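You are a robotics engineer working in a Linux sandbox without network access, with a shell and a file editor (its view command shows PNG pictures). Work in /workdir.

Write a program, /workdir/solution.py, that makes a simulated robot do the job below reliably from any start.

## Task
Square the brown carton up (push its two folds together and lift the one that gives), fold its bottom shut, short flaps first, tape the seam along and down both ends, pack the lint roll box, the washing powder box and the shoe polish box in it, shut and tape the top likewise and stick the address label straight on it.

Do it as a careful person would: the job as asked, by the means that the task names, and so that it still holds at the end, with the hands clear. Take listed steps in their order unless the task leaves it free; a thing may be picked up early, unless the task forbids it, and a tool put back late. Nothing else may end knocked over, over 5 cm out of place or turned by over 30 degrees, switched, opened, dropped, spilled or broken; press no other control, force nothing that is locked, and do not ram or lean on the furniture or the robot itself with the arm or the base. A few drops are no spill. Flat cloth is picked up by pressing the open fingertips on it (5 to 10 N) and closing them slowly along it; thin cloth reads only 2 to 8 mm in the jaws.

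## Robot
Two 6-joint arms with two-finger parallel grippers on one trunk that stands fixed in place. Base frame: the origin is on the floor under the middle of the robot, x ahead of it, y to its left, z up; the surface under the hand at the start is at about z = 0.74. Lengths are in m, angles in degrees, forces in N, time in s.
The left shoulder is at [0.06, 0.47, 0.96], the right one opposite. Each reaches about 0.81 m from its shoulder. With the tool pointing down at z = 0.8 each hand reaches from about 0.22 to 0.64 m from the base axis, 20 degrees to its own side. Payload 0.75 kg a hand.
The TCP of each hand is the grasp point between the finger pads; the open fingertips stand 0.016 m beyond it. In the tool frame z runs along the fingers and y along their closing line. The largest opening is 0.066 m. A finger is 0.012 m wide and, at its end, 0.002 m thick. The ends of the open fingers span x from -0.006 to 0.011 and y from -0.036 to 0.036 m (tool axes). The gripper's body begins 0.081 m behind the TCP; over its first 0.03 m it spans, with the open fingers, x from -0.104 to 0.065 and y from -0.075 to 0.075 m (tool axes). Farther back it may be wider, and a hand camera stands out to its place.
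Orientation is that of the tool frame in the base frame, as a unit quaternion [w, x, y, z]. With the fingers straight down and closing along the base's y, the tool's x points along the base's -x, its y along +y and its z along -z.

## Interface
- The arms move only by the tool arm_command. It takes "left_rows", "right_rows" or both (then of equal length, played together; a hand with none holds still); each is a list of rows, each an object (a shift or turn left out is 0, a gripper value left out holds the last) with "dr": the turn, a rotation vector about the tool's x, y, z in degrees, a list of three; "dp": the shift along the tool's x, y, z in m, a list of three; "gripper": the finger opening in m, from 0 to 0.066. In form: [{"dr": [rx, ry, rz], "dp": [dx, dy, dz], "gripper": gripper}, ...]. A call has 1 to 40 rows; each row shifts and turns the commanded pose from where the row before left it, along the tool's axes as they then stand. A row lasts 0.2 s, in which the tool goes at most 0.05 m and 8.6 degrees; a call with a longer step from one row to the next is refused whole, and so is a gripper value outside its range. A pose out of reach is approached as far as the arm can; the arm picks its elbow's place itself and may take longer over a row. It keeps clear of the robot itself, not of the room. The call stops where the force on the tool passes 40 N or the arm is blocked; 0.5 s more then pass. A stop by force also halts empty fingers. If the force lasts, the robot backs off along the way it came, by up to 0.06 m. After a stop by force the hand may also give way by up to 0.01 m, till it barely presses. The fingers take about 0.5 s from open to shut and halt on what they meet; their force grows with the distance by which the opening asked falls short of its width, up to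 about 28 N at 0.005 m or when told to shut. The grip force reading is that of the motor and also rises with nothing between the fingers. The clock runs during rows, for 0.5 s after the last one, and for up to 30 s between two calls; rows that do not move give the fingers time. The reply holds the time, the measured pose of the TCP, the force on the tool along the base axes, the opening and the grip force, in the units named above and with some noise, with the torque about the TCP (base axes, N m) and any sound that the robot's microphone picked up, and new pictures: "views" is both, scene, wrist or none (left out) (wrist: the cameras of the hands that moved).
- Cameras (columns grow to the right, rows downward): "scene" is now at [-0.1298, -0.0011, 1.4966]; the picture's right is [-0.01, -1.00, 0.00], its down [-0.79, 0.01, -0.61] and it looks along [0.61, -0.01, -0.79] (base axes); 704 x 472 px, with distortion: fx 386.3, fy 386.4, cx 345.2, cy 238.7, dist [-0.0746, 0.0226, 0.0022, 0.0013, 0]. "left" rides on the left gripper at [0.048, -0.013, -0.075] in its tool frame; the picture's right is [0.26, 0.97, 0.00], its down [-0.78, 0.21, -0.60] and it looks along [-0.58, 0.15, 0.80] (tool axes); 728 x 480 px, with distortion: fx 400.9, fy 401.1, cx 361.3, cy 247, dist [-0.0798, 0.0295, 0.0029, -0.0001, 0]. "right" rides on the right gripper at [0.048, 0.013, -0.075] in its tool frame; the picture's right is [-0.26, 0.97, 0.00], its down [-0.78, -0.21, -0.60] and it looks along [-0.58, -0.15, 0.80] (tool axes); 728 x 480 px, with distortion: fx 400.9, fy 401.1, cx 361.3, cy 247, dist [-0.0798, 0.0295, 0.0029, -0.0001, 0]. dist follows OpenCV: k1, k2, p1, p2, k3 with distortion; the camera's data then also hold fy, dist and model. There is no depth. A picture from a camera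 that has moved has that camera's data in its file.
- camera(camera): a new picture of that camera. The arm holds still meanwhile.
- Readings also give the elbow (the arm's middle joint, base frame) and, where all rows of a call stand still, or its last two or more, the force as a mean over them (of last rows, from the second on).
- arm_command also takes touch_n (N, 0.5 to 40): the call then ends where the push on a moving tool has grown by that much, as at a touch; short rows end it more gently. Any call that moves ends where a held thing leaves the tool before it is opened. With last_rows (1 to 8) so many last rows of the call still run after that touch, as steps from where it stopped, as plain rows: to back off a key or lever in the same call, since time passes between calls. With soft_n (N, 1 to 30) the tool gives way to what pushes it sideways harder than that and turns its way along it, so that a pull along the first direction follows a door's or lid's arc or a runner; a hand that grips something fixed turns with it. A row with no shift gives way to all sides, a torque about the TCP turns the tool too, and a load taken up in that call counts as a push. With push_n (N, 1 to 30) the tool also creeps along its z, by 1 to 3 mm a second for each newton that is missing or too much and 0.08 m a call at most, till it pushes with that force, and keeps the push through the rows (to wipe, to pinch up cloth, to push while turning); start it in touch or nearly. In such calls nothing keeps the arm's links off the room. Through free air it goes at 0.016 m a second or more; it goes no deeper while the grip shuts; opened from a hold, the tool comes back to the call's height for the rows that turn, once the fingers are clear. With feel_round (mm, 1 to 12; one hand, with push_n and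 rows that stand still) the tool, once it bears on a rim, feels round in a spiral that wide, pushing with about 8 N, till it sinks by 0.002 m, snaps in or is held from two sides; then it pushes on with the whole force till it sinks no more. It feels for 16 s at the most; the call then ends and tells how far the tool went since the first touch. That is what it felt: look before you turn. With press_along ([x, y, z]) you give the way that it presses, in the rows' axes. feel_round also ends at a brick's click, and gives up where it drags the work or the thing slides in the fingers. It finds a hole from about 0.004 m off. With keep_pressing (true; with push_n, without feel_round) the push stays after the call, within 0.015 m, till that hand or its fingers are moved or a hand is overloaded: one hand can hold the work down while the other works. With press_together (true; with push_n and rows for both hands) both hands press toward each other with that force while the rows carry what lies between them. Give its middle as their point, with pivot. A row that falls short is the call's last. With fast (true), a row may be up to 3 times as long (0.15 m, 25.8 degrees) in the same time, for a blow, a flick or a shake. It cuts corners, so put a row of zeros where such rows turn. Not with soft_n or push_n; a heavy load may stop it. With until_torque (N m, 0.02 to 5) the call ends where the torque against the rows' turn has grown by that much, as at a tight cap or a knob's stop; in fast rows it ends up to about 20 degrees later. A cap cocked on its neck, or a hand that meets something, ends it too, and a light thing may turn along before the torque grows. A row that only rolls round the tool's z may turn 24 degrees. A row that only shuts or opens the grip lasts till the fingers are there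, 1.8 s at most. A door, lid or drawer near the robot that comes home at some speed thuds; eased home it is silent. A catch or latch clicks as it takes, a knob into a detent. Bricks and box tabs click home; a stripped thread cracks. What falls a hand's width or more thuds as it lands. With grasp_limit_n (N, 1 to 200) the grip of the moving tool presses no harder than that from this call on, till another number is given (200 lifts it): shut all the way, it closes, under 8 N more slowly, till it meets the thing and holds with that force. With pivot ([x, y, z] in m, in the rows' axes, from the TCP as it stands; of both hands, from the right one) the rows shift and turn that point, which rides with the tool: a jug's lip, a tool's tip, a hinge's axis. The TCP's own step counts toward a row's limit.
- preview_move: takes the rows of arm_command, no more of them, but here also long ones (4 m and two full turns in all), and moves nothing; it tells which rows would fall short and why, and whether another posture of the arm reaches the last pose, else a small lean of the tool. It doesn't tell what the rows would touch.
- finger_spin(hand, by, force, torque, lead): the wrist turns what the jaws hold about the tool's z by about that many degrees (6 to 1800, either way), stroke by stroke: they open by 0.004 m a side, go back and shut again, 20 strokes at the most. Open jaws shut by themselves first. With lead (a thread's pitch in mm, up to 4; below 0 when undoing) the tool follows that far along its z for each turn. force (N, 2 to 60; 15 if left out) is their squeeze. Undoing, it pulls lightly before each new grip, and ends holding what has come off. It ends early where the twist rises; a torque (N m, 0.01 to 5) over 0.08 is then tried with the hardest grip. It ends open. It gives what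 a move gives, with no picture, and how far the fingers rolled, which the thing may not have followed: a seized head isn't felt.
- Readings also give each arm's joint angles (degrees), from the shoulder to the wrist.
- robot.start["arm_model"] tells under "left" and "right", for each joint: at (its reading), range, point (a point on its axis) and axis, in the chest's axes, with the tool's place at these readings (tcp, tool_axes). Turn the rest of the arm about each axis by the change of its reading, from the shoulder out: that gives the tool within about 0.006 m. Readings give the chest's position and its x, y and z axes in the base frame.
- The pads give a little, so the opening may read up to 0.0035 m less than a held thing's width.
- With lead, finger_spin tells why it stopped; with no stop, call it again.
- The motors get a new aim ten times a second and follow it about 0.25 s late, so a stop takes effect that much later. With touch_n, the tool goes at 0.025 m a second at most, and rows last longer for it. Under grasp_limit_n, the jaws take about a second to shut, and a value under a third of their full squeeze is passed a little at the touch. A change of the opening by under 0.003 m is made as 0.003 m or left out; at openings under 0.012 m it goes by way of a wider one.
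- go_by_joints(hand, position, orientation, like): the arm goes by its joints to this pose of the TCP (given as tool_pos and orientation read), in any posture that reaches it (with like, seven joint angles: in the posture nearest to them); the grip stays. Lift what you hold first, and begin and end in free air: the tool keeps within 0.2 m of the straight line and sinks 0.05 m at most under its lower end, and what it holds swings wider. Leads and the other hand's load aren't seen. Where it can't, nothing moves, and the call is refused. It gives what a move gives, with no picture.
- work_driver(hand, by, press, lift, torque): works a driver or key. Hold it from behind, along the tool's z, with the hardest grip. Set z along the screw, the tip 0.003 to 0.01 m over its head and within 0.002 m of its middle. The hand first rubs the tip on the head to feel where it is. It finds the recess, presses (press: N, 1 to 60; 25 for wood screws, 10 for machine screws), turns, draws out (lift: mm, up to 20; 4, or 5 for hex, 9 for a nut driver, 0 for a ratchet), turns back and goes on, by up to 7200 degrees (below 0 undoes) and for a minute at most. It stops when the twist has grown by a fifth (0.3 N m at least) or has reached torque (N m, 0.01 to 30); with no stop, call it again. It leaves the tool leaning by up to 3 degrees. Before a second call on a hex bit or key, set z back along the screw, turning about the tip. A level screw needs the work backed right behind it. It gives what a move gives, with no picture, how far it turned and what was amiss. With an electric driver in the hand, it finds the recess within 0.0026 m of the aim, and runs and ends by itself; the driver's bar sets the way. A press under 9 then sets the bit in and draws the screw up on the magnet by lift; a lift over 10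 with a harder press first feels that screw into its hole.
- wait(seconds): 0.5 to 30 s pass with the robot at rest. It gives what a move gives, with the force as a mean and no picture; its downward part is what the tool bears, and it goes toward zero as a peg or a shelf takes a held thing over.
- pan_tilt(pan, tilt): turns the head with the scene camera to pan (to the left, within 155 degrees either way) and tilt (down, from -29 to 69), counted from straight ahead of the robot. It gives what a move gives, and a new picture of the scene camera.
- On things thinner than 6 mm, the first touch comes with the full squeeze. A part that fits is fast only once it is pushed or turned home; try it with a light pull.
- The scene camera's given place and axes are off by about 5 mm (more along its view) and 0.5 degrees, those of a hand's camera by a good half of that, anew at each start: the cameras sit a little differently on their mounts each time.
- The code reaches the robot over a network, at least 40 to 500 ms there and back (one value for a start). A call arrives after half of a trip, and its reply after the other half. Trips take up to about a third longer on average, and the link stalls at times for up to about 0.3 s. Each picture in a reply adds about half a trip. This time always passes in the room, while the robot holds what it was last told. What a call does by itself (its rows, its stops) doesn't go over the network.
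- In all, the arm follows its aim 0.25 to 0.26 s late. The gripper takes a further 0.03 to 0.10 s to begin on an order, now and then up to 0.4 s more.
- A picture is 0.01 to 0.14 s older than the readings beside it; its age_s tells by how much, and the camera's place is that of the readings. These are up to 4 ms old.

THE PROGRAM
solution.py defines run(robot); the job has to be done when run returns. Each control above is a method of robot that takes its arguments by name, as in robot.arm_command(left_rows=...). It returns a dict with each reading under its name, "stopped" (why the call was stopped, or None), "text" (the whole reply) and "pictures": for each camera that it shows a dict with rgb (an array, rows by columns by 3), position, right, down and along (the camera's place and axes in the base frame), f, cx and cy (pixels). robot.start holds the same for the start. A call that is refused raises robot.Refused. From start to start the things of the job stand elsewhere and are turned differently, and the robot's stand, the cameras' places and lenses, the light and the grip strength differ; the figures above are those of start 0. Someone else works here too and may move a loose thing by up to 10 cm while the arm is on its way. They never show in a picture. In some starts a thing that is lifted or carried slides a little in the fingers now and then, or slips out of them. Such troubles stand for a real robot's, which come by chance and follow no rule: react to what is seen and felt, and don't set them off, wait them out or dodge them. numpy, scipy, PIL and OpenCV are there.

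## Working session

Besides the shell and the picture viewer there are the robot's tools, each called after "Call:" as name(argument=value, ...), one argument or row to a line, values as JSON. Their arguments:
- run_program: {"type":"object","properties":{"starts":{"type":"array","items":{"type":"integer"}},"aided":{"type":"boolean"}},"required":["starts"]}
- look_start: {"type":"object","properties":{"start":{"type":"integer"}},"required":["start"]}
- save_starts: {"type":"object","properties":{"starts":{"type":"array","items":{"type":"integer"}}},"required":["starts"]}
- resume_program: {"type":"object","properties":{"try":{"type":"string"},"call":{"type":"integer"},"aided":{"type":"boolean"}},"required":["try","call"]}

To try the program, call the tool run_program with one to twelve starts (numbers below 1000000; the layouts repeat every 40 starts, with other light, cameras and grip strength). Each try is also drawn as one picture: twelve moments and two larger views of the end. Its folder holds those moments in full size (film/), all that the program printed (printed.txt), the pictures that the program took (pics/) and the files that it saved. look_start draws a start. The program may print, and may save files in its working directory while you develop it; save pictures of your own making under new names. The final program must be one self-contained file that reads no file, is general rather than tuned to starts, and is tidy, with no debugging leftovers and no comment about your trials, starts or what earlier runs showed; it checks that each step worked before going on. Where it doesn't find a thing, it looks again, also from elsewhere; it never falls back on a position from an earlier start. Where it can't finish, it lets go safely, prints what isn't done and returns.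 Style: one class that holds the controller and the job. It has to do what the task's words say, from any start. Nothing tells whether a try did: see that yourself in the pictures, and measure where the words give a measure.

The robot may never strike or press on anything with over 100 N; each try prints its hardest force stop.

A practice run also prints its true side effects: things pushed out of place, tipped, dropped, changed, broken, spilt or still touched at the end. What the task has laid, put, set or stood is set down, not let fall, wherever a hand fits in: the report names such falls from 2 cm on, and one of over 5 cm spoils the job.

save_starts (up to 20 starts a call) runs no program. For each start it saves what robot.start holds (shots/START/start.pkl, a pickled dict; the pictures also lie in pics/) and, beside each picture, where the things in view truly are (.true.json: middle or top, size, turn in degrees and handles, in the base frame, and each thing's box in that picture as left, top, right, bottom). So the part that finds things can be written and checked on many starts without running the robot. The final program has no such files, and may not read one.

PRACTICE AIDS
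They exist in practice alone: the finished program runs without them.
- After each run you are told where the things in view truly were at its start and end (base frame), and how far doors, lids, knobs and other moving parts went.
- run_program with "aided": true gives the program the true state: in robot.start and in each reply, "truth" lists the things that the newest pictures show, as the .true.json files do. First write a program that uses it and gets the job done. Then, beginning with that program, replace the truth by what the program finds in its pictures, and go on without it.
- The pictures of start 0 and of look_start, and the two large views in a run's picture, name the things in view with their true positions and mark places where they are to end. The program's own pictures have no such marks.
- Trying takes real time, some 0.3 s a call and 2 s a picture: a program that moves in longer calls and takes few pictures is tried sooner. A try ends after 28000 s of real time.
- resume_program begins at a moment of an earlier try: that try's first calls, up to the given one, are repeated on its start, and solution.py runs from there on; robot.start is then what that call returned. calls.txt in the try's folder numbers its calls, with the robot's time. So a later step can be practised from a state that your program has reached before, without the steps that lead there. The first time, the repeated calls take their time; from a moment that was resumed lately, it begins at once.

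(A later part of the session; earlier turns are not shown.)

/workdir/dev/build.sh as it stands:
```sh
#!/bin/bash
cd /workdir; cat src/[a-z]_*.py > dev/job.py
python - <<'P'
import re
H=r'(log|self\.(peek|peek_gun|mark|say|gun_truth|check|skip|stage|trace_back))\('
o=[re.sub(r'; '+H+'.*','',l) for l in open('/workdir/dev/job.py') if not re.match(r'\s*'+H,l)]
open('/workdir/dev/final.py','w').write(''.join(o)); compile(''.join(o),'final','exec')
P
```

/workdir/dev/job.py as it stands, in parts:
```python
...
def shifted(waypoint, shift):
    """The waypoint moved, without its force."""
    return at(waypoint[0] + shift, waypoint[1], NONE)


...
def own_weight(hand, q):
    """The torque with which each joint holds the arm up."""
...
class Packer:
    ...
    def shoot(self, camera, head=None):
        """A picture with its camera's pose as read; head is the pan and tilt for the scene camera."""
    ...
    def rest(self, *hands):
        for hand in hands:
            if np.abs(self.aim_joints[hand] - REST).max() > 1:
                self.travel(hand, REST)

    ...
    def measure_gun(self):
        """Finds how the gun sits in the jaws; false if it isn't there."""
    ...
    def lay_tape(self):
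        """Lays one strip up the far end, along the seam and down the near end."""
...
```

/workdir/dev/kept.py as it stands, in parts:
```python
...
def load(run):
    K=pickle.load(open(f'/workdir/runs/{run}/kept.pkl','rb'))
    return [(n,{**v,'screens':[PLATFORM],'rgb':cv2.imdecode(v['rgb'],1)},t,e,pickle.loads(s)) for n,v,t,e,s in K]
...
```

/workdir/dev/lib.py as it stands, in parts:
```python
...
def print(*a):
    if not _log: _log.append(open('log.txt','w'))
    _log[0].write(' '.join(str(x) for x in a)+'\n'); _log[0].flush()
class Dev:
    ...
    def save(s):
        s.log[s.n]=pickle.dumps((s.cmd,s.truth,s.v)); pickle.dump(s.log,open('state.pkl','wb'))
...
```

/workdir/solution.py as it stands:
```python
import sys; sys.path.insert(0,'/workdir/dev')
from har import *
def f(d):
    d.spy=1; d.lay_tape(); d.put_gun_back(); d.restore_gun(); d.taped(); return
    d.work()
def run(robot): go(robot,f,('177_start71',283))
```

```bash
cd /workdir; cat src/d_ctrl.py; sed -n 1,40p src/a_head.py
```

```text
class Packer:
    """The controller of the two arms, and the job."""

    def __init__(self, robot):
        self.robot, self.reading, self.heard = robot, robot.start, []
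        self.error = {camera: np.zeros(12) for camera in HANDS + ("scene",)}
        self.opening = {hand: OPEN for hand in HANDS}
        self.held = {hand: np.zeros((0, 4)) for hand in HANDS}
        self.payload = {hand: (0.0, NONE) for hand in HANDS}
        self.felt = {hand: 0.0 for hand in HANDS}
        self.aim, self.aim_joints, self.sent, self.trim, self.drag = {}, {}, {}, {}, {}
        self.obstacles = {"platform": block((-0.117, 0, 0.79), 0, (0.6, 1.3, 0.086)),
                          "leaflets": block((0.96, 0, 0.85), 0, (0.4, 2, 0.3)),
                          "other work": block((0.6, 0.7, 0.78), 0, (0.56, 0.6, 0.1)),
                          "head": block((-0.25, 0, 1.3), 0, (0.3, 0.16, 0.9))}
        self.wood, self.things, self.way_back, self.filled = {}, {}, {}, LONG - 0.003
        self.carton = self.height = self.lower = self.gun = self.gun_home = self.least_swing = None
        for hand in HANDS:
            self.adopt(hand)

    # Readings

    def call(self, control, **arguments):
        reply = getattr(self.robot, control)(**arguments)
        if "left_tool_pos" in reply:
            self.reading = reply
        self.heard += [line for line in reply["text"].split("\n") if line.startswith("heard")]
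        if self.gun is not None and self.width("right") < 0.012:
            self.gun = None
            for hand in HANDS:
                self.adopt(hand)
            raise GunDropped("the tape gun has slipped from the hand")
        return reply

    def read_pose(self, hand):
        w, x, y, z = self.reading[hand + "_orientation"]
        return np.array(self.reading[hand + "_tool_pos"]), Rotation.from_quat([x, y, z, w]).as_matrix()

    def joints(self, hand):
        """The true joint angles; the finer reading of the tool's pose sharpens them."""
        q = np.delete(self.reading[hand + "_joint angles"], 2)
        (place, axes), model = self.read_pose(hand), forward(hand, q)
        q = q + self.joint_change(hand, q, place - model[0], to_vector(axes @ model[1].T))
        return q + self.error[hand][:6]

    def joint_change(self, hand, q, shift, twist):
        scale = vec(1, 1, 1, 0.2, 0.2, 0.2)
        slopes = jacobian(hand, q) * scale[:, None]
        return np.linalg.solve(slopes.T @ slopes + 4e-4 * np.eye(6), slopes.T @ (np.r_[np.degrees(shift), twist] * scale))

    def pose(self, hand):
        return at(*forward(hand, self.joints(hand))[:2], NONE)

    def point(self, hand, tool_point=TIP):
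        place, axes, _ = self.pose(hand)
        return place + axes @ tool_point

    def width(self, hand):
        return self.reading[hand + "_width"]

    def adopt(self, hand):
        """Takes the hand's present pose as its aim, as the robot does after a stop."""
        self.aim_joints[hand], self.aim[hand], self.sent[hand] = self.joints(hand), self.pose(hand), self.read_pose(hand)
        self.trim[hand], self.drag[hand] = np.zeros(6), np.zeros(6)

    def shoot(self, camera, head=None):
        """A picture with its camera's pose as read; head is the pan and tilt for the scene camera."""
        if head is None or np.abs(np.subtract(self.reading["head pan, tilt"], head)).max() < 1:
            picture = self.call("camera", camera=camera)["pictures"][camera]
        else:
            picture = self.call("pan_tilt", pan=float(head[0]), tilt=float(head[1]))["pictures"][camera]
        shot = {key: picture[key] for key in ("f", "fy", "cx", "cy", "dist")}
        shot.update(camera=camera, rgb=np.ascontiguousarray(picture["rgb"], np.uint8), place=np.array(picture["position"]),
                    axes=frame(np.array(picture["along"]), x=np.array(picture["right"])), screens=[PLATFORM],
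                    arms=[self.spheres(hand, self.joints(hand)) for hand in HANDS])
        if camera in HANDS:
            shot["q"] = self.joints(camera) - self.error[camera][:6]
        return shot

    # Room for the arms

    def spheres(self, hand, q, opening=None):
        """The hand, what it holds, the forearm and the upper arm (last twelve rows)."""
        tcp, axes, elbow, wrist = forward(hand, q)
        tool = np.r_[hand_spheres(self.opening[hand] if opening is None else opening), self.held[hand]]
        return np.r_[placed(tool, (tcp, axes)), rod(wrist, elbow, 0.042, 7), rod(elbow, shoulder(hand), 0.045, 5)]

    def room(self, hand, path, opening=None, ignore=(), extra=(), fingers=True, partner=True):
        """The least distance from anything at each posture of a path."""
        boxes = [box for name, box in self.obstacles.items() if not name.startswith(tuple(ignore))] + list(extra)
        others = rod(shoulder(hand), shoulder(hand) - 0.12 * Z, 0.08, 3)
        if partner:
            others = np.r_[others, self.spheres(OTHER[hand], self.aim_joints[OTHER[hand]])]
        gaps = []
        for q in path:
            body = self.spheres(hand, q, opening)[0 if fingers else 10:]
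            gap = min(gap_between(body[:-8], others), gap_between(body[:-13], body[-4:]),
                      (body[:, 2] - body[:, 3]).min() - TABLE, *(gap_to(body[:-2], box) for box in boxes))
            gaps.append(min(gap, gap_between(body, others[3:])) if partner else gap)
        return np.array(gaps)

    def trace(self, hand, waypoints, start=None):
        """Joint paths along waypoints within the joints' ranges: from a start, or with reach to spare for each bend of the wrist."""
        dense = [waypoints[0]]
        for a, b in zip(waypoints, waypoints[1:]):
            count = steps(a, b, 0.03, 12)
            dense += [between(a, b, (i + 1) / count) for i in range(count)]
        paths = []
        for q in inverse(hand, dense[0]) if start is None else [start]:
            path = []
            for waypoint in dense:
                last, q = q, nearest(hand, waypoint, q, 0.008 if start is None else 0)
                if q is None or margin(q - self.error[hand][:6]) < 2 or np.abs(q - last).max() > 50:
                    break
                path.append(q)
            else:
                paths.append(np.array(path))
        return paths

    def ease(self, hand, path):
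        """How well a joint path keeps from the joints' ends, a straight wrist and a stretched elbow; 1 at best."""
        return min(1, min(map(margin, path)) / 15, np.abs(path[:, 4]).min() / 25, (path[:, 2].min() - 20) / 25)

    def workable(self, hand, waypoints, least=0.004, **options):
        return any(self.ease(hand, path) > 0.15 and self.room(hand, path, partner=False, **options).min() > least
                   for path in self.trace(hand, waypoints))

    def easiest(self, hand, choices, enough=0.6):
        """The first list of waypoints that the arm follows with enough ease, or else the one with the most."""
        return max(choices, key=lambda waypoints: min(enough, max((self.ease(hand, path) for path in self.trace(hand, waypoints)), default=-9)))

    def route(self, hand, goal):
        """Postures that lead through free air to the goal."""
        start, random = self.aim_joints[hand], np.random.default_rng(0)
        ends = self.room(hand, [start, goal]) - 0.004

        def free(a, b):
            path = np.linspace(a, b, int(np.abs(b - a).max() / 4) + 2)
            need = np.minimum(ends[0] + 0.001 * np.abs(path - start).max(1), ends[1] + 0.001 * np.abs(path - goal).max(1))
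            return all(self.room(hand, [path[i]])[0] >= min(need[i], 0.03) for i in random.permutation(len(path)))

        if free(start, goal):
            return [goal]
        trees = [[start]], [[goal]]
        for attempt in range(3000):
            near, far = trees[attempt % 2], trees[1 - attempt % 2]
            branch = near[random.integers(len(near)) if attempt > 150 else 0]
            via = branch[-1] + random.random() * (far[0][0] - branch[-1]) * (attempt % 3 > 0)
            via = via + random.normal(size=6) * vec(15, 15, 15, 25, 20, 25) * min(2, 0.4 + attempt / 100)
            if margin(via) < 8 or via[2] < 20 or not free(branch[-1], via):
                continue
            near.append(branch + [via])
            for other in sorted(far, key=lambda b: np.abs(b[-1] - via).sum())[:2] + far[:1]:
                if free(via, other[-1]):
                    way = near[-1] + other[::-1]
                    return (way[::-1] if attempt % 2 else way)[1:]
        raise Failed(f"the {hand} arm finds no free way")

    # Motion

    def command(self, hand, q, load):
        """The pose to ask for, so that the soft joints come to q and the tool exerts the load."""
        self.drag[hand] = np.clip(self.drag[hand] + (q - self.aim_joints[hand]) / 0.5, -1, 1)
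        self.aim_joints[hand] = q
        weight, centre = self.payload[hand]
        load = load + np.r_[weight * Z, np.cross(forward(hand, q)[1] @ centre, weight * Z)]
        ask = (q - self.error[hand][:6] + SAG * own_weight(hand, q) + FRICTION * self.drag[hand] + self.trim[hand]
               + jacobian(hand, q).T @ load / STIFFNESS)
        return forward(hand, np.clip(ask, LIMITS[:, 0] + 0.3, LIMITS[:, 1] - 0.3))[:2]

    def play(self, poses, grip, **options):
        """Sends the hands through lists of commanded poses; false if the robot stopped short."""
        rows = {hand: [] for hand in poses}
        for goals in zip(*poses.values()):
            legs = {hand: (at(*self.sent[hand], NONE), at(*goal, NONE)) for hand, goal in zip(poses, goals)}
            count = max(steps(a, b, 0.048, 8.3) for a, b in legs.values())
            for (hand, (a, b)), i in itertools.product(legs.items(), range(count)):
                (place, axes), self.sent[hand] = self.sent[hand], between(a, b, (i + 1) / count)[:2]
                rows[hand].append({"dp": (axes.T @ (self.sent[hand][0] - place)).tolist(),
                                   "dr": to_vector(axes.T @ self.sent[hand][1]).tolist(),
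                                   **({"gripper": float(grip[hand])} if hand in grip else {})})
        self.opening.update(grip)
        for first in range(0, len(rows[next(iter(rows))]), 40):
            reply = self.call("arm_command", **{hand + "_rows": rows[hand][first:first + 40] for hand in rows}, **options)
            if reply["stopped"] or "out of reach" in reply["text"]:
                for hand in rows:
                    self.adopt(hand)
                return False
        return True

    def move(self, paths, step=0.02, angle=6, grip=None, hold=0, **options):
        """Moves the hands together along equally long lists of waypoints, by so much a row."""
        aims = {hand: [(self.aim[hand], self.aim_joints[hand])] for hand in paths}
        for goals in zip(*paths.values()):
            legs = {hand: (aims[hand][-1][0], goal) for hand, goal in zip(paths, goals)}
            count = max(max(steps(a, b, step, angle), int(np.linalg.norm(b[2][:3] - a[2][:3]) / 3)) for a, b in legs.values())
            for (hand, (a, b)), i in itertools.product(legs.items(), range(count)):
                waypoint = between(a, b, (i + 1) / count)
                q = nearest(hand, waypoint, aims[hand][-1][1], -0.008)
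                if q is None or margin(q - self.error[hand][:6]) < -3:
                    raise Failed(f"the {hand} arm can't follow its path")
                aims[hand].append((waypoint, q))
        poses = {}
        for hand, path in aims.items():
            poses[hand] = [self.command(hand, q, waypoint[2]) for waypoint, q in path[1:]]
            poses[hand] += poses[hand][-1:] * hold
            self.aim[hand] = path[-1][0]
        return self.play(poses, grip or {}, **options)

    def go(self, hand, *waypoints, grip=None, **options):
        return self.move({hand: waypoints}, grip=None if grip is None else {hand: grip}, **options)

    def shift(self, hand, by, **options):
        return self.go(hand, shifted(self.aim[hand], by), **options)

    def set_grip(self, hand, opening, force=200):
        return self.go(hand, self.aim[hand], grip=opening, hold=3 if force == 200 else 6, grasp_limit_n=force)

    def settle(self, *hands, within=0.002, but=(), rounds=4):
        """Trims the command till the fingertips are at their aim, except along the given directions."""
        for _ in range(rounds):
            astray = {}
            for hand in hands:
                place, axes, _ = self.pose(hand)
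                miss, twist = self.aim[hand][0] - place, to_vector(self.aim[hand][1] @ axes.T)
                for direction in but:
                    miss, twist = miss - direction * (direction @ miss), NONE
                if np.linalg.norm(miss) > within or np.linalg.norm(twist) > 600 * within:
                    change = self.joint_change(hand, self.aim_joints[hand], miss, twist)
                    turning_back = change * np.sign(self.drag[hand]) < -0.1
                    self.drag[hand] = np.where(turning_back, 0.35 * np.sign(change), self.drag[hand])
                    self.trim[hand] = np.clip(self.trim[hand] + 0.8 * change, -4, 4)
                    astray[hand] = [self.aim[hand]]
            if not astray or not self.move(astray, hold=1):
                return

    def jump(self, hand, q):
        """Goes to a posture nearby by the joints, which also ties the rows' commanded pose down anew."""
        self.trim[hand] = np.zeros(6)
        place, axes = self.sent[hand] = self.command(hand, q, np.zeros(6))
        self.aim[hand] = at(*forward(hand, q)[:2], NONE)
        x, y, z, w = Rotation.from_matrix(axes).as_quat().tolist()
        try:
            stopped = self.call("go_by_joints", hand=hand, position=place.tolist(), orientation=[w, x, y, z],
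                                like=np.insert(q - self.error[hand][:6], 2, 0).tolist())["stopped"]
        except self.robot.Refused:
            stopped = True
        if stopped:
            self.adopt(hand)
        return not stopped

    def swing(self, hand, goal):
        """Turns the joints evenly to a posture. Rows leave the bend of a straight wrist open, so it passes that by the joints."""
        def rest_of_way():
            return np.linspace(self.aim_joints[hand], goal, int(np.abs(goal - self.aim_joints[hand]).max() / 6) + 2)

        if np.abs(rest_of_way()[:, 4]).min() < 15 and all(self.jump(hand, q) for q in rest_of_way()[:0:-10][::-1]):
            return True
        return (self.play({hand: [self.command(hand, q, np.zeros(6)) for q in rest_of_way()[1:]]}, {})
                and np.abs(self.joints(hand) - goal).max() < 40)

    def travel(self, hand, goal, grip=None):
        """Takes the arm through free air to a posture."""
        if grip is not None and grip != self.opening[hand]:
            self.set_grip(hand, grip)
        for _ in range(4):
            if all(self.swing(hand, via) for via in self.route(hand, goal)):
                self.jump(hand, goal)
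                if np.abs(self.joints(hand) - goal).max() < 15:
                    return
            log("astray", self.joints(hand), goal)
            self.adopt(hand)
        raise Failed(f"the {hand} arm is held up on its way")

    def approach(self, hand, waypoints, grip=None):
        """Travels to the first waypoint, in the posture in which the arm can best follow them all."""
        paths = self.trace(hand, waypoints)
        if not paths:
            raise Failed(f"the {hand} arm can't reach its work")
        best = max(paths, key=lambda path: self.ease(hand, path) - np.abs(path[0] - self.aim_joints[hand]).sum() / 1500)
        self.travel(hand, best[0], grip)

    def rest(self, *hands):
        for hand in hands:
            if np.abs(self.aim_joints[hand] - REST).max() > 1:
                self.travel(hand, REST)

    def calibrate(self):
        """Finds the offsets of the joints and camera mounts from pictures taken in many postures."""
        self.obstacles["unseen"] = block((0.5, 0, 0.78), 0, (0.7, 1.4, 0.1))
        self.rest(*HANDS)
        shots = [self.shoot("scene", head) for head in ((15, 50), (-15, 50), (0, 55))]
        for hand in HANDS:
            for q in SURVEY:
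                self.travel(hand, q)
                shots.append(self.shoot(hand))
            self.rest(hand)
        self.error, counts = adjust_bundle(shots)
        if counts[:2].min() < 100 or counts[2] < 20:
            raise Failed("the cameras could not be calibrated")
        for hand in HANDS:
            self.aim_joints[hand] = self.aim_joints[hand] + self.error[hand][:6]
            self.aim[hand] = at(*forward(hand, self.aim_joints[hand])[:2], NONE)
        for camera, error in self.error.items():
            self.wood[camera] = wood_colour([corrected(shot, error) for shot in shots if shot["camera"] == camera])
"""Erects, packs, tapes and labels a carton with two soft six-joint arms and three cameras."""
import contextlib
import itertools

import cv2
import numpy as np
from scipy import optimize, sparse
import scipy.sparse.linalg
from scipy.spatial.transform import Rotation

X, Y, Z = np.eye(3)
NONE = np.zeros(3)
HANDS = ("left", "right")
SIDE = {"left": -1, "right": 1}
OTHER = {"left": "right", "right": "left"}
TABLE = 0.742
PLATFORM = np.array([[-0.4, -0.7, 0.833], [0.19, -0.7, 0.833], [0.19, 0.7, 0.833], [-0.4, 0.7, 0.833]])

# The joints: range, stiffness (N m a degree), lag by friction (degrees) and sag under the arm's weight (degrees a N m).
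LIMITS = np.array([[-175, 175], [-104, 70], [2, 178], [-175, 175], [-105, 126], [-175, 175]], float)
STIFFNESS = np.array([1.25, 4.6, 4.0, 1.0, 1.6, 0.2])
FRICTION = np.array([0.1, 0.66, 0.4, 0.14, 0.18, 0.15])
SAG = np.array([0.0, 0.13, 0.115, 0.95, 0.45, 1.0])
UPPER_ARM, FOREARM, WRIST = np.array([0.06, 0.0, 0.3]), 0.3, 0.1998
OPEN = 0.066
DOWN = np.diag([-1.0, 1.0, -1.0])
TIP, CAMERA = np.array([0.0025, 0.0, 0.015]), np.array([0.048, 0.0, -0.075])
FOLD_TIP = {"left": np.array([0.0025, -0.002, 0.016]), "right": np.array([0.0025, -0.016, 0.016])}
FOLD_OPENING, CORNER_OPENING = {"left": 0.0, "right": 0.032}, {"left": 0.0, "right": 0.04}
REST = np.array([-10.0, -20.0, 105.0, 0.0, 85.0, 0.0])
SURVEY = np.array([[-7, 30, 63, 29, 110, -61], [58, 24, 70, -51, 63, -114], [79, -45, 154, -102, 31, -116],
                   [78, -18, 119, 153, -79, -157], [42, 35, 37, 11, 71, 128], [-40, -40, 145, 75, 90, 70],
                   [-29, -28, 150, -129, -88, 126], [40, -10, 105, 0, 85, 10]], float)


class Failed(Exception):
    """A step of the job could not be done."""


class GunDropped(Failed):
```

```bash
cd /workdir/dev; cat > f1.py <<'E'
from off import *
import pickle,glob
for f in sorted(glob.glob('../runs/17[2-7]_*/lags.pkl')):
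    L=pickle.load(open(f,'rb'))
    if len(L)<200: continue
    out=[]
    for h in HANDS:
        R=[(q,lag,drag,trim) for hh,q,lag,drag,trim,load in L[:260] if hh==h and np.abs(load).max()<1e-6]
        o=[]
        for j in (1,2,4):
            A=np.array([(d[j],own_weight(h,q)[j]) for q,l,d,t in R if abs(d[j])>.99]); b=np.array([l[j]+t[j] for q,l,d,t in R if abs(d[j])>.99])
            s=optimize.least_squares(lambda p:A@p-b,[0,0],loss='cauchy',f_scale=0.1)
            o.append(f"fr {FRICTION[j]+s.x[0]:.2f} sag {SAG[j]+s.x[1]:.3f} mad {np.median(np.abs(s.fun)):.2f}")
        out.append(' | '.join(o))
    print(f[8:20],out[1])
E
python f1.py
```

```text
172_start55/ fr 0.81 sag 0.133 mad 0.20 | fr 0.41 sag 0.134 mad 0.17 | fr 0.18 sag 0.014 mad 0.18
174_start57/ fr 0.64 sag 0.123 mad 0.15 | fr 0.35 sag 0.100 mad 0.20 | fr 0.16 sag 0.145 mad 0.14
174_start58/ fr 0.64 sag 0.126 mad 0.20 | fr 0.41 sag 0.120 mad 0.20 | fr 0.22 sag 0.190 mad 0.18
174_start59/ fr 0.59 sag 0.127 mad 0.13 | fr 0.44 sag 0.124 mad 0.14 | fr 0.16 sag 0.301 mad 0.16
174_start62/ fr 0.64 sag 0.126 mad 0.15 | fr 0.47 sag 0.137 mad 0.16 | fr 0.15 sag 0.285 mad 0.16
174_start63/ fr 0.75 sag 0.128 mad 0.14 | fr 0.39 sag 0.124 mad 0.17 | fr 0.18 sag 0.187 mad 0.15
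174_start79/ fr 0.63 sag 0.121 mad 0.23 | fr 0.40 sag 0.127 mad 0.16 | fr 0.21 sag 0.204 mad 0.18
177_start119 fr 0.63 sag 0.116 mad 0.15 | fr 0.45 sag 0.135 mad 0.11 | fr 0.21 sag 0.312 mad 0.16
177_start65/ fr 0.65 sag 0.137 mad 0.16 | fr 0.37 sag 0.113 mad 0.18 | fr 0.05 sag 0.453 mad 0.17
177_start66/ fr 0.66 sag 0.132 mad 0.19 | fr 0.48 sag 0.118 mad 0.18 | fr 0.18 sag 0.203 mad 0.18
177_start69/ fr 0.78 sag 0.148 mad 0.19 | fr 0.39 sag 0.130 mad 0.22 | fr 0.15 sag 0.418 mad 0.14
177_start70/ fr 0.67 sag 0.138 mad 0.16 | fr 0.36 sag 0.127 mad 0.17 | fr 0.20 sag -0.019 mad 0.14
177_start71/ fr 0.64 sag 0.134 mad 0.15 | fr 0.42 sag 0.135 mad 0.19 | fr 0.20 sag 0.561 mad 0.14
```

```bash
cd /workdir; cat dev/x.sh; dev/x.sh "('177_start71',283)" <<'E'
d.spy=0
base=d.rolling
def variant(name,dpress=0,dt=0,ls=34):
    d.least_swing=ls
    def rolling(s,z,lean,push=0.,press=0.):
        if press>0 and lean<0: press+=dpress
        w=base(s,z,lean,push,press)
        return shifted(w,dt*d.rim()[2]*np.interp(lean,(-13,10),(1,0))) [:2]+(w[2],)
    d.rolling=rolling
    log('=====',name)
    try: d.lay_tape()
    except Failed as e: log('failed',e); raise
    d.rolling=base; d.least_swing=34
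    d.rest('left'); d.shoot('scene')
    d.go("right", d.rolling(-0.16, 0.035, 15), hold=2); d.measure_gun()
variant('t-8',dt=-0.008)
variant('cant',ls=31)
variant('press+3',dpress=3)
E
```

```text
#!/bin/bash
# x.sh "('RUN',call)" < body : experiment wrapper
cd /workdir; dev/build.sh; { echo "import sys; sys.path.insert(0,'/workdir/dev')"; echo "from har import *"; echo "def f(d):"; sed 's/^/    /'; echo "def run(robot): go(robot,f,$1)"; } > solution.py
```

Call:
resume_program(
  try="177_start71",
  call=283,
  aided=true,
)

```text
start 71: the program ran to its end; ended at 568 s after 8 calls; force stops 0; side effects: post carton back bottom is still touched; post carton front bottom is still touched; post gun is still touched; picture: runs/179_start71/film.png
truly, at the start (base frame, m): brown carton middle [0.311, -0.043, 0.742], turned -63.0 degrees; lint roll box middle [0.362, 0.263, 0.763], turned -115.0 degrees; brown carton inside top [0.271, -0.063, 0.818], turned -63.0 degrees; washing powder box middle [0.587, 0.008, 0.76], turned 146.0 degrees; shoe polish box middle [0.594, -0.18, 0.758], turned 145.0 degrees; address label middle [0.526, 0.194, 0.815], turned -63.0 degrees; brown carton left top flap middle [0.371, 0.027, 0.748], turned to 0.0 degrees (shut 90.0, open 0.0); brown carton left wall middle [0.295, -0.011, 0.748], turned to 2.0 degrees (shut 90.0, open 0.0); brown carton front top flap middle [0.39, -0.003, 0.742], turned to 0.0 degrees (shut 90.0, open 0.0); brown carton front bottom flap middle [0.231, -0.082, 0.742], turned to 0.0 degrees (shut 90.0, open 0.0); brown carton left bottom flap middle [0.219, -0.049, 0.748], turned to 0.0 degrees (shut 90.0, open 0.0); brown carton back bottom flap middle [0.298, -0.217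, 0.751], turned to 0.0 degrees (shut 90.0, open 0.0); brown carton back wall middle [0.378, -0.177, 0.751], turned to 178.0 degrees (shut 90.0, open 0.0); label feeder middle [0.549, 0.206, 0.777], turned -63.0 degrees; brown carton back top flap middle [0.457, -0.137, 0.751], turned to 0.0 degrees (shut 90.0, open 0.0); red tape gun middle [0.497, -0.319, 0.769], turned 2.0 degrees
truly, at the end (base frame, m): brown carton middle [0.331, -0.143, 0.866], turned -40.0 degrees; lint roll box middle [0.362, 0.263, 0.763], turned -115.0 degrees; brown carton inside top [0.38, -0.084, 0.911], turned -40.0 degrees; washing powder box middle [0.587, 0.008, 0.76], turned 146.0 degrees; address label middle [0.526, 0.194, 0.815], turned -63.0 degrees; brown carton left bottom flap middle [0.325, -0.039, 0.913], turned to 90.0 degrees (shut 90.0, open 0.0); brown carton front bottom flap middle [0.356, -0.113, 0.917], turned to 90.3 degrees (shut 90.0, open 0.0); brown carton back bottom flap middle [0.41, -0.058, 0.917], turned to 90.3 degrees (shut 90.0, open 0.0); brown carton left wall middle [0.297, -0.014, 0.866], turned to 87.7 degrees (shut 90.0, open 0.0); red tape gun middle [0.47, -0.163, 1.047], turned 143.0 degrees; brown carton back wall middle [0.434, -0.029, 0.866], turned to 92.3 degrees (shut 90.0, open 0.0); brown carton right bottom flap middle [0.44, -0.132, 0.909], turned to 96.8 degrees (shut 90.0, open 0.0); brown carton left top flap middle [0.297, -0.014, 0.781], turned to -0.0 degrees (shut 90.0, open 0.0); brown carton front top flap middle [0.333, -0.141, 0.778], turned to 3.7 degrees (shut 90.0, open 0.0); brown carton right wall middle [0.468, -0.158, 0.866], turned to 87.7 degrees (shut 90.0, open 0.0); label feeder middle [0.549, 0.206, 0.777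], turned -63.0 degrees
truly, parts that move: brown carton left top flap turns from 90 (shut) to 0 (open) degrees: 0 at the start, 0 to 0 on the way, -0 at the end; brown carton left wall turns from 90 (shut) to 0 (open) degrees: 2 at the start, 2 to 87.8 on the way, 87.7 at the end; brown carton front top flap turns from 90 (shut) to 0 (open) degrees: 0 at the start, 0 to 3.9 on the way, 3.7 at the end; brown carton front bottom flap turns from 90 (shut) to 0 (open) degrees: 0 at the start, 0 to 90.3 on the way, 90.3 at the end; brown carton left bottom flap turns from 90 (shut) to 0 (open) degrees: 0 at the start, 0 to 90 on the way, 90 at the end; brown carton back bottom flap turns from 90 (shut) to 0 (open) degrees: 0 at the start, 0 to 90.3 on the way, 90.3 at the end; brown carton back wall turns from 90 (shut) to 0 (open) degrees: 178 at the start, 92.3 to 178 on the way, 92.3 at the end; brown carton back top flap turns from 90 (shut) to 0 (open) degrees: 0 at the start, 0 to 0 on the way, 0 at the end
```

```bash
cd /workdir; cut -c1-150 runs/179_start71/log.txt | grep -v "^lead" | sed -E 's/ C \[.*\] / /; s/ q\[.*\]//'; ls runs/179_start71/pics/*.png
```

```text
===== t-8
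#286 r [ 0.562 -0.217  1.058] e[ 1  1 -1] F[-5 -5 -7] w0.024 heard: rip
#287 r [ 0.564 -0.214  1.1  ] e[ 0 -3  0] F[9 0 0] w0.024 heard: rip, rip
#289 r [ 0.534 -0.191  1.111] e[ 0 -2  9] F[-2 -1 -2] w0.022 heard: rip
#291 r [ 0.487 -0.155  1.111] e[-2  2  5] F[7 2 6] w0.022 heard: rip
  File "/workdir/dev/job.py", line 1924, in lay_tape
    sink = self.roll_on_top(0, (self.tape_far_end(), 18), (-0.035, 15)); self.mark("half")
                                                                         ~~~~~~~~~^^^^^^^^
  File "/workdir/dev/har.py", line 22, in mark
    s.marks[s.n]=pickle.dumps(st); pickle.dump(s.marks,open('marks.pkl','wb')); log(f'== mark {s.n} {name} t={s.reading["time"]:.0f}')
                 ~~~~~~~~~~~~^^^^
AttributeError: Can't get local object 'f.<locals>.variant.<locals>.rolling'

runs/179_start71/pics/327_left.png
```

```bash
cd /workdir; sed -i 's/^    d.spy=0/    d.spy=0; d.mark=log/' solution.py
```

```text
(no output)
```

Call:
resume_program(
  try="177_start71",
  call=283,
  aided=true,
)

```text
start 71: the program ran to its end; ended at 643 s after 41 calls; force stops 0; side effects: post gun is still touched; picture: runs/180_start71/film.png
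truly, at the start (base frame, m): brown carton middle [0.311, -0.043, 0.742], turned -63.0 degrees; lint roll box middle [0.362, 0.263, 0.763], turned -115.0 degrees; brown carton inside top [0.271, -0.063, 0.818], turned -63.0 degrees; washing powder box middle [0.587, 0.008, 0.76], turned 146.0 degrees; shoe polish box middle [0.594, -0.18, 0.758], turned 145.0 degrees; address label middle [0.526, 0.194, 0.815], turned -63.0 degrees; brown carton left top flap middle [0.371, 0.027, 0.748], turned to 0.0 degrees (shut 90.0, open 0.0); brown carton left wall middle [0.295, -0.011, 0.748], turned to 2.0 degrees (shut 90.0, open 0.0); brown carton front top flap middle [0.39, -0.003, 0.742], turned to 0.0 degrees (shut 90.0, open 0.0); brown carton front bottom flap middle [0.231, -0.082, 0.742], turned to 0.0 degrees (shut 90.0, open 0.0); brown carton left bottom flap middle [0.219, -0.049, 0.748], turned to 0.0 degrees (shut 90.0, open 0.0); brown carton back bottom flap middle [0.298, -0.217, 0.751], turned to 0.0 degrees (shut 90.0, open 0.0); brown carton back wall middle [0.378, -0.177, 0.751], turned to 178.0 degrees (shut 90.0, open 0.0); label feeder middle [0.549, 0.206, 0.777], turned -63.0 degrees; brown carton back top flap middle [0.457, -0.137, 0.751], turned to 0.0 degrees (shut 90.0, open 0.0); red tape gun middle [0.497, -0.319, 0.769], turned 2.0 degrees
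truly, at the end (base frame, m): brown carton middle [0.269, -0.085, 0.866], turned -37.0 degrees; lint roll box middle [0.362, 0.263, 0.763], turned -115.0 degrees; brown carton inside top [0.316, -0.024, 0.911], turned -37.0 degrees; washing powder box middle [0.587, 0.008, 0.76], turned 146.0 degrees; shoe polish box middle [0.594, -0.18, 0.758], turned 145.0 degrees; address label middle [0.526, 0.194, 0.815], turned -63.0 degrees; red tape gun middle [0.517, -0.188, 1.029], turned 141.0 degrees; brown carton right bottom flap middle [0.377, -0.07, 0.909], turned to 96.6 degrees (shut 90.0, open 0.0); brown carton back bottom flap middle [0.344, 0.003, 0.917], turned to 90.3 degrees (shut 90.0, open 0.0); brown carton front bottom flap middle [0.292, -0.055, 0.917], turned to 90.2 degrees (shut 90.0, open 0.0); twin castor middle [0.505, 0.533, 0.784], turned -90.0 degrees; twin castor middle [0.505, 0.609, 0.784], turned -90.0 degrees; brown carton back wall middle [0.367, 0.033, 0.866], turned to 92.3 degrees (shut 90.0, open 0.0); twin castor middle [0.585, 0.533, 0.784], turned -90.0 degrees; twin castor middle [0.585, 0.609, 0.784], turned -90.0 degrees; brown carton left bottom flap middle [0.259, 0.018, 0.913], turned to 90.0 degrees (shut 90.0, open 0.0)
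truly, parts that move: brown carton left top flap turns from 90 (shut) to 0 (open) degrees: 0 at the start, 0 to 0 on the way, -0 at the end; brown carton left wall turns from 90 (shut) to 0 (open) degrees: 2 at the start, 2 to 87.8 on the way, 87.7 at the end; brown carton front top flap turns from 90 (shut) to 0 (open) degrees: 0 at the start, 0 to 3.9 on the way, 1.4 at the end; brown carton front bottom flap turns from 90 (shut) to 0 (open) degrees: 0 at the start, 0 to 90.3 on the way, 90.2 at the end; brown carton left bottom flap turns from 90 (shut) to 0 (open) degrees: 0 at the start, 0 to 90.1 on the way, 90 at the end; brown carton back bottom flap turns from 90 (shut) to 0 (open) degrees: 0 at the start, 0 to 90.4 on the way, 90.3 at the end; brown carton back wall turns from 90 (shut) to 0 (open) degrees: 178 at the start, 92.2 to 178 on the way, 92.3 at the end; brown carton back top flap turns from 90 (shut) to 0 (open) degrees: 0 at the start, 0 to 0 on the way, 0 at the end
```

```bash
cd /workdir; cut -c1-150 runs/180_start71/log.txt | grep -v "^lead" | sed -E 's/ C \[.*\] / /; s/ q\[.*\]//'; ls runs/180_start71/pics/*.png
```

```text
===== t-8
#286 r [ 0.562 -0.218  1.058] e[ 1  2 -1] F[-2 -5 -7] w0.024 heard: rip
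#287 r [ 0.563 -0.216  1.1  ] e[ 2 -2  0] F[-6 -3 -8] w0.024 heard: rip
#289 r [ 0.536 -0.192  1.11 ] e[-1 -1  9] F[10  3  4] w0.022 heard: rip
#291 r [ 0.487 -0.155  1.11 ] e[-1  2  6] F[7 3 7] w0.022 heard: rip
half
#298 r [ 0.43  -0.107  1.125] e[0 2 0] F[5 4 9] w0.022 heard: rip
#299 r [ 0.354 -0.038  1.136] e[ 0  0 -2] F[-1 -5  5] w0.022 heard: rip, rip
#300 r [0.297 0.006 1.127] e[0 0 3] F[-1 -6 -1] w0.022 heard: rip
edge
#301 r [0.212 0.058 1.093] e[-2  1  4] F[ 2 -9 -2] w0.022 heard: rip, rip
#306 r [0.162 0.092 1.032] e[-2  0  2] F[-4  4 -3] w0.024 heard: rip
#309 r [ 0.537 -0.251  1.16 ] e[-1  2  3] F[-6 -2 -8] w0.022 heard: snap
gun [36.689  2.833 -0.398 -0.017 -0.009] 0.4319280453614157
#316 T gun sw 35.9 play 0.6 grip [-0.014  0.003 -0.008] roller s,t,z [-0.156  0.012  0.037] lean 17 -40.0 90 w0.0218 N23 F5.1,-8.1 e
===== cant
failed the tape doesn't take on the far end
         ~~~~~~~~~~^^
  File "/workdir/dev/job.py", line 1924, in lay_tape
    sink = self.roll_on_top(0, (self.tape_far_end(), 18), (-0.035, 15)); self.mark("half")
                                ~~~~~~~~~~~~~~~~~^^
  File "/workdir/dev/job.py", line 1884, in tape_far_end
    raise Failed("the tape doesn't take on the far end")
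job.Failed: the tape doesn't take on the far end

runs/180_start71/pics/327_left.png
runs/180_start71/pics/359_scene.png
runs/180_start71/pics/361_scene.png
runs/180_start71/pics/362_left.png
```

```bash
cd /workdir; cut -c1-200 runs/180_start71/log.txt | tail -16; cat > tmp/v.py <<'E'
from PIL import Image
ims=[Image.open(f'runs/180_start71/pics/{n}_scene.png').crop((200,50,560,400)).resize((720,700),Image.LANCZOS) for n in (359,361)]
W=Image.new('RGB',(1440,700))
for i,m in enumerate(ims): W.paste(m,(720*i,0))
W.save('tmp/m.png')
E
python tmp/v.py; grep -h "T gun sw" runs/17[2-7]_*/log.txt | grep -E "\[-0\.1[56].*0\.0[345]" | cut -c1-200 | sed -E 's/grip \[[^]]*\]//; s/w0.*e / e/' | head -40
```

```text
#309 r [ 0.537 -0.251  1.16 ] e[-1  2  3] F[-6 -2 -8] w0.022 q[ 13  10  68  31  68 -36] heard: snap
gun [36.689  2.833 -0.398 -0.017 -0.009] 0.4319280453614157
#316 T gun sw 35.9 play 0.6 grip [-0.014  0.003 -0.008] roller s,t,z [-0.156  0.012  0.037] lean 17 C [ 0.382 -0.083] -40.0 90 w0.0218 N23 F5.1,-8.1 e [-1  0  2]
===== cant
lead 0.029097698977060243 0.007238900225336492
lead 0.03383343149066577 0.00664121542086149
lead 0.0423935117595945 0.012386782087631248
failed the tape doesn't take on the far end
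         ~~~~~~~~~~^^
  File "/workdir/dev/job.py", line 1924, in lay_tape
    sink = self.roll_on_top(0, (self.tape_far_end(), 18), (-0.035, 15)); self.mark("half")
                                ~~~~~~~~~~~~~~~~~^^
  File "/workdir/dev/job.py", line 1884, in tape_far_end
    raise Failed("the tape doesn't take on the far end")
job.Failed: the tape doesn't take on the far end

#918 T gun sw 34.2 play 0.7  roller s,t,z [-0.162  0.013  0.042] lean 15 C [ 0.395 -0.135] -45.0 90  e[ 0 -1  0]
#319 T gun sw 32.3 play -1.2  roller s,t,z [-0.16   0.004  0.04 ] lean 14 C [ 0.394 -0.145] -45.0 90  e[ 0 -1 -1]
#860 T gun sw 32.3 play -1.1  roller s,t,z [-0.161  0.005  0.042] lean 14 C [ 0.399 -0.145] -46.0 90  e[ 0 -2 -2]
#302 T gun sw 30.8 play -0.3  roller s,t,z [-0.161 -0.003  0.038] lean 14 C [ 0.387 -0.143] -42.0 90  e[-2  2 -2]
#779 T gun sw 32.1 play 0.2  roller s,t,z [-0.156  0.005  0.036] lean 15 C [ 0.398 -0.147] -46.0 90  e[ 0 -1  0]
#268 T gun sw 36.1 play -0.2  roller s,t,z [-0.162  0.022  0.031] lean 15 C [ 0.386 -0.147] -43.0 90  e[ 1 -1  1]
#339 T gun sw 34.4 play -0.2  roller s,t,z [-0.162  0.013  0.034] lean 15 C [ 0.384 -0.148] -43.0 90  e[ 1 -1 -1]
#832 T gun sw 35.9 play -0.3  roller s,t,z [-0.164  0.02   0.035] lean 15 C [ 0.389 -0.144] -48.0 90  e[ 0 -1  0]
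#900 T gun sw 35.7 play -0.4  roller s,t,z [-0.165  0.022  0.032] lean 14 C [ 0.388 -0.145] -47.0 90  e[0 1 0]
#271 T gun sw 34.6 play -0.1  roller s,t,z [-0.16   0.014  0.037] lean 15 C [ 0.385 -0.149] -44.0 90  e[ 1 -1 -1]
#787 T gun sw 34.4 play -0.1  roller s,t,z [-0.159  0.014  0.037] lean 15 C [ 0.387 -0.144] -45.0 90  e[ 0 -1 -1]
#298 T gun sw 30.1 play -0.6  roller s,t,z [-0.156 -0.028  0.047] lean 14 C [ 0.382 -0.08 ] -39.0 90  e[ 1 -1 -3]
#753 T gun sw 30.9 play -0.8  roller s,t,z [-0.157 -0.026  0.048] lean 14 C [ 0.385 -0.075] -41.0 90  e[-1 -2 -3]
#326 T gun sw 33.5 play 0.3  roller s,t,z [-0.158  0.012  0.04 ] lean 15 C [ 0.382 -0.147] -46.0 90  e[ 1 -2 -1]
#270 T gun sw 36.4 play 0.1  roller s,t,z [-0.156  0.    -0.048] lean 20 C [ 0.386 -0.147] -43.0 90  e[-1  0  0]
#311 T gun sw 33.3 play 0.4  roller s,t,z [-0.161  0.009  0.038] lean 15 C [ 0.386 -0.143] -44.0 90  e[ 1 -1 -1]
#747 T gun sw 33.7 play 0.3  roller s,t,z [-0.161  0.012  0.039] lean 15 C [ 0.392 -0.142] -46.0 90  e[ 0 -1 -1]
#315 T gun sw 31.9 play -0.3  roller s,t,z [-0.162  0.     0.042] lean 15 C [ 0.387 -0.143] -43.0 90  e[ 2  1 -2]
#785 T gun sw 32.7 play -0.7  roller s,t,z [-0.162  0.006  0.04 ] lean 14 C [ 0.399 -0.141] -45.0 90  e[ 1  0 -1]
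#300 T gun sw 29.3 play -0.1  roller s,t,z [-0.158 -0.022  0.036] lean 14 C [ 0.381 -0.119] -43.0 90  e[0 1 1]
#786 T gun sw 29.5 play -0.5  roller s,t,z [-0.163 -0.029  0.047] lean 14 C [ 0.383 -0.12 ] -44.0 90  e[1 1 0]
#315 T gun sw 31.1 play 0.2  roller s,t,z [-0.16  -0.004  0.037] lean 15 C [ 0.384 -0.124] -42.0 90  e[ 1 -1  1]
#816 T gun sw 33.6 play 0.1  roller s,t,z [-0.161  0.01   0.042] lean 15 C [ 0.39  -0.134] -46.0 90  e[ 1  0 -1]
#330 T gun sw 35.0 play 0.4  roller s,t,z [-0.163 -0.005  0.038] lean 15 C [ 0.378 -0.079] -39.0 90  e[-1 -1  0]
#773 T gun sw 34.7 play 0.5  roller s,t,z [-0.164  0.004  0.041] lean 15 C [ 0.387 -0.077] -40.0 90  e[-2 -1 -3]
#283 T gun sw 33.3 play -0.2  roller s,t,z [-0.162 -0.014  0.04 ] lean 14 C [ 0.38  -0.085] -40.0 90  e[ 0 -2  0]
#355 T gun sw 31.6 play 0.3  roller s,t,z [-0.161 -0.019  0.044] lean 15 C [ 0.385 -0.077] -40.0 90  e[ 0 -1 -1]
#429 T gun sw 33.0 play -0.0  roller s,t,z [-0.162 -0.015  0.041] lean 15 C [ 0.385 -0.077] -41.0 90  e[ 0  0 -1]
```

View /workdir/tmp/m.png

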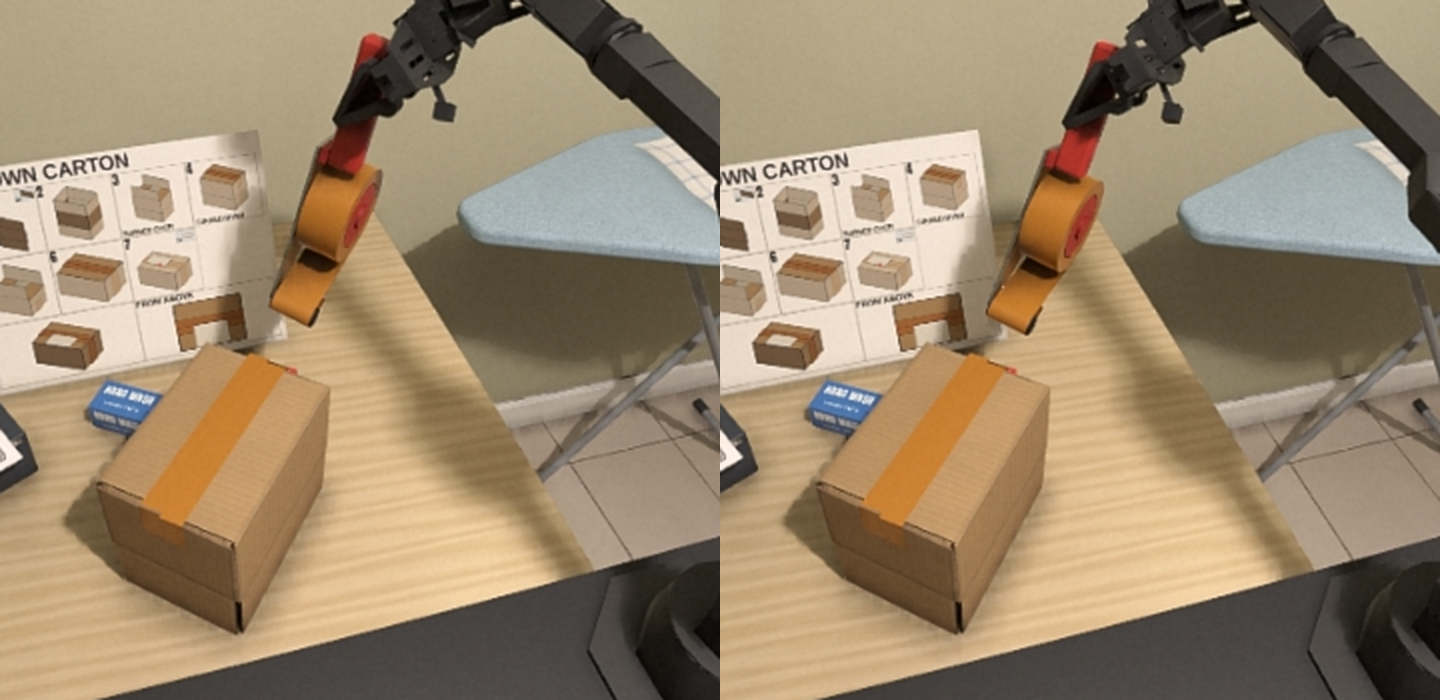

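```bash
cd /workdir; cat > dev/tl.py <<'E'
import re,glob,sys
import numpy as np
for f in sorted(glob.glob(f'/workdir/runs/{sys.argv[1]}*/log.txt')):
    s=open(f).read()
    for b in s.split('\ngun [')[1:]:
        R=[(float(m[1]),*map(float,m[2].split()),float(m[3])) for m in re.finditer(r'T gun sw (\S+) .*?roller s,t,z \[(.*?)\] lean (\S+)',b)]
        if len(R)<6: continue
        R=np.array(R); o=[]
        for lo,hi,zl,zh in ((-.14,-.11,-.06,-.03),(-.1,-.06,0,.016),(-.05,-.015,0,.016),(-.015,.025,0,.016),(.025,.055,0,.016),(.055,.085,0,.016),(.085,.11,0,.016),(.11,.135,-.04,-.012),(.11,.135,-.07,-.04)):
            k=(R[:,1]>lo)&(R[:,1]<hi)&(R[:,3]>zl)&(R[:,3]<zh)
            o.append(f'{R[k,2].mean()*1000:3.0f}' if k.any() else '  .')
        k=(R[:,1]>.055)&(R[:,1]<.11)
        t=re.search(r'\ntape \[(.*?)\]',b)
        print(f[14:26],'est',b.split()[0][:4],'sw',R[0,0],f'{R[k,0].mean()-R[0,0]:+.1f}' if k.any() else '',*o,t[1].replace('. ','') if t else '')
E
python dev/tl.py 1[3-7] | tail -60; sed -n '/def carton_stayed/,/^$/p;/def rim/,/^$/p' src/*.py
```

```text
130_start24/ est 55.8 sw 54.9    .  -5   0   .   .   .   .   .   . 
130_start24/ est 54.7 sw 54.4 +0.6   .   .   0   .   .   .   8   5  12 
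130_start36/ est 54.7 sw 54.3    .  -8  -5   .   .   .   .   .   . 
130_start36/ est 53.4 sw 53.0 +3.6   .   .  -5   .   .   .  12   .   . 
132_start0/l est 48.8 sw 47.6    .  -7  -4   .   .   .   .   .   . 
132_start0/l est 46.6 sw 46.2 +0.7   .   .  -6   .   .   .  -3  -0   1 1111.
132_start0/l est 55.3 sw 55.0    .   0   3   .   .   .   .   .   . 
132_start0/l est 55.4 sw 55.2 +0.1   .   .   5   .   .   .   2   2  10 1111.
132_start24/ est 52.8 sw 52.8    .  -3   0   .   .   .   .   .   . 
132_start24/ est 52.0 sw 51.4 +0.7   .   .   0   .   .   .   6   6  10 1111.
132_start24/ est 55.7 sw 55.5    .   3   5   .   .   .   .   .   . 
132_start24/ est 55.7 sw 55.6 -0.2   .   .   5   .   .   .   2  -0   4 1111.
132_start7/l est 48.3 sw 47.2    .   .   .   .   .   .   .   .   . 
132_start7/l est 44.3 sw 39.9 -0.2   .   .   . -27 -24 -27   .   .   . 0.3 0.2 0.1 1
132_start7/l est 51.7 sw 51.6    .  -4   .   .   .   .   .   .   . 
132_start7/l est 49.4 sw 48.0    .   8   .   .   .   .   .   .   . 
133_start72/ est 59.0 sw 59.0    3   1   1   .   .   .   .   .   . 
133_start72/ est 58.5 sw 57.9 +0.9   .   .   1   .   .   .   5   2   . 1111.
133_start79/ est 59.4 sw 58.7   -4  -7  -6   .   .   .   .   .   . 
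133_start79/ est 58.8 sw 57.6 -0.1   .   .  -6   .   .   .  -3  -1   . 1111.
134_start42/ est 59.3 sw 58.5   -8 -16   0   .   .   .   .   .   . 
134_start42/ est 57.7 sw 57.6 +0.6   .   .   1   .   .   1   7   .   . 0.85 0.85 0  0.5 
134_start42/ est 55.5 sw 54.4   -8 -10  -6   .   .   .   .   .   . 
134_start42/ est 53.6 sw 53.1    .   .  -6   .   .   .   .   5  20 0.9 0.9 0 1
134_start42/ est 55.2 sw 54.2   -5 -12   2   .   .   .   .   .   . 
134_start42/ est 54.4 sw 53.7 +0.8   .   .   2   .   .  -1   4   .   . 0.9  0.9  0.05 1 
134_start44/ est 49.4 sw 49.2    4   .   .   .   .   .   .   .   . 
134_start7/l est 50.1 sw 49.8   -1 -11   3   .   .   .   .   .   . 
134_start7/l est 49.2 sw 48.1 +0.9   .   .   3   .   .   .   2  15  33 0.8  0.75 0.15 0 
134_start7/l est 47.7 sw 47.0   -8 -16 -11   .   .   .   .   .   . 
134_start7/l est 43.5 sw 43.2 -0.2   .   . -11   .   .   .  -0  11  25 0.8 0.8 1 0.6
134_start7/l est 54.8 sw 53.2   -3   4   .   9   .   .   .   .   . 
134_start7/l est 54.4 sw 54.2 -1.0   .   .   .   9   .  -2  -1   .   . 0.9  0.95 1  0.6 
134_start72/ est 53.0 sw 52.4   -1   1   5   .   .   .   .   .   . 
134_start72/ est 52.2 sw 52.2 +0.8   .   .   5   .   .   .   8   9  11 1111.
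134_start79/ est 58.0 sw 56.6    1  -1   3   .   .   .   .   .   . 
134_start79/ est 58.6 sw 57.2 +1.2   .   .   3   .   .   .   6   7  11 0.85 0.85 1  1 
134_start79/ est 56.0 sw 55.0   -3  -3   1   .   .   .   .   .   . 
134_start79/ est 56.4 sw 55.0 +1.2   .   .   1   .   .   .   3   3   . 0.85 0.85 1  1 
134_start79/ est 58.1 sw 56.9   -2  -3  -1   .   .   .   .   .   . 
134_start79/ est 58.0 sw 57.0 +1.0   .   .  -1   .   .   .   6   4  11 0.95 0.9  1  1 
134_start79/ est 57.4 sw 56.1   -4  -2   2   .   .   .   .   .   . 
134_start79/ est 57.9 sw 56.9    .   .   2   .   .   .   .   4   9 1111.
136_start44/ est 46.2 sw 46.0   -2   7  13   .   .   .   .   .   . 
136_start44/ est 43.3 sw 45.6 +0.4   .   .  13   .   .   .   9   .  42 0.95 0.95 0.05 0.6 
137_start44/ est 46.3 sw 45.7    5 -24 -22   .   .   .   .   .   . 
138_start44/ est 46.5 sw 45.7    .   .   .   .   .   .   .   .   . 
139_start44/ est 46.2 sw 45.7    .  -3   .   .   .   .   .   .   . 
141_start44/ est 33.4 sw 33.2    3   6   5   .   .   .   .   .   . 
141_start44/ est 34.3 sw 33.5    .   .   5   .   .   .   .   0  -2 1111.
def rims(faces):
    return np.concatenate([np.stack([face, np.roll(face, -1, 0)], 1) for face in faces])

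    def carton_stayed(self, within=0.012):
        """Measures the carton past the arms; false if it is no longer where it was."""
        place, quality = self.fit_carton(self.look())
        log("stayed", place, quality); self.say()
        stayed = quality > 0.15 and np.all(np.abs(place - self.carton)[:3] < vec(1, 1, 500) * within)
        if stayed:
            self.carton = place
        return stayed

    def rim(self):
        """The middle of the carton's upper face and the ways from there to its near end and to its right side."""
        return vec(*self.carton[:2], self.height + WALL + 0.001), heading(self.carton[2]), heading(self.carton[2] + 90 + self.carton[3])
```

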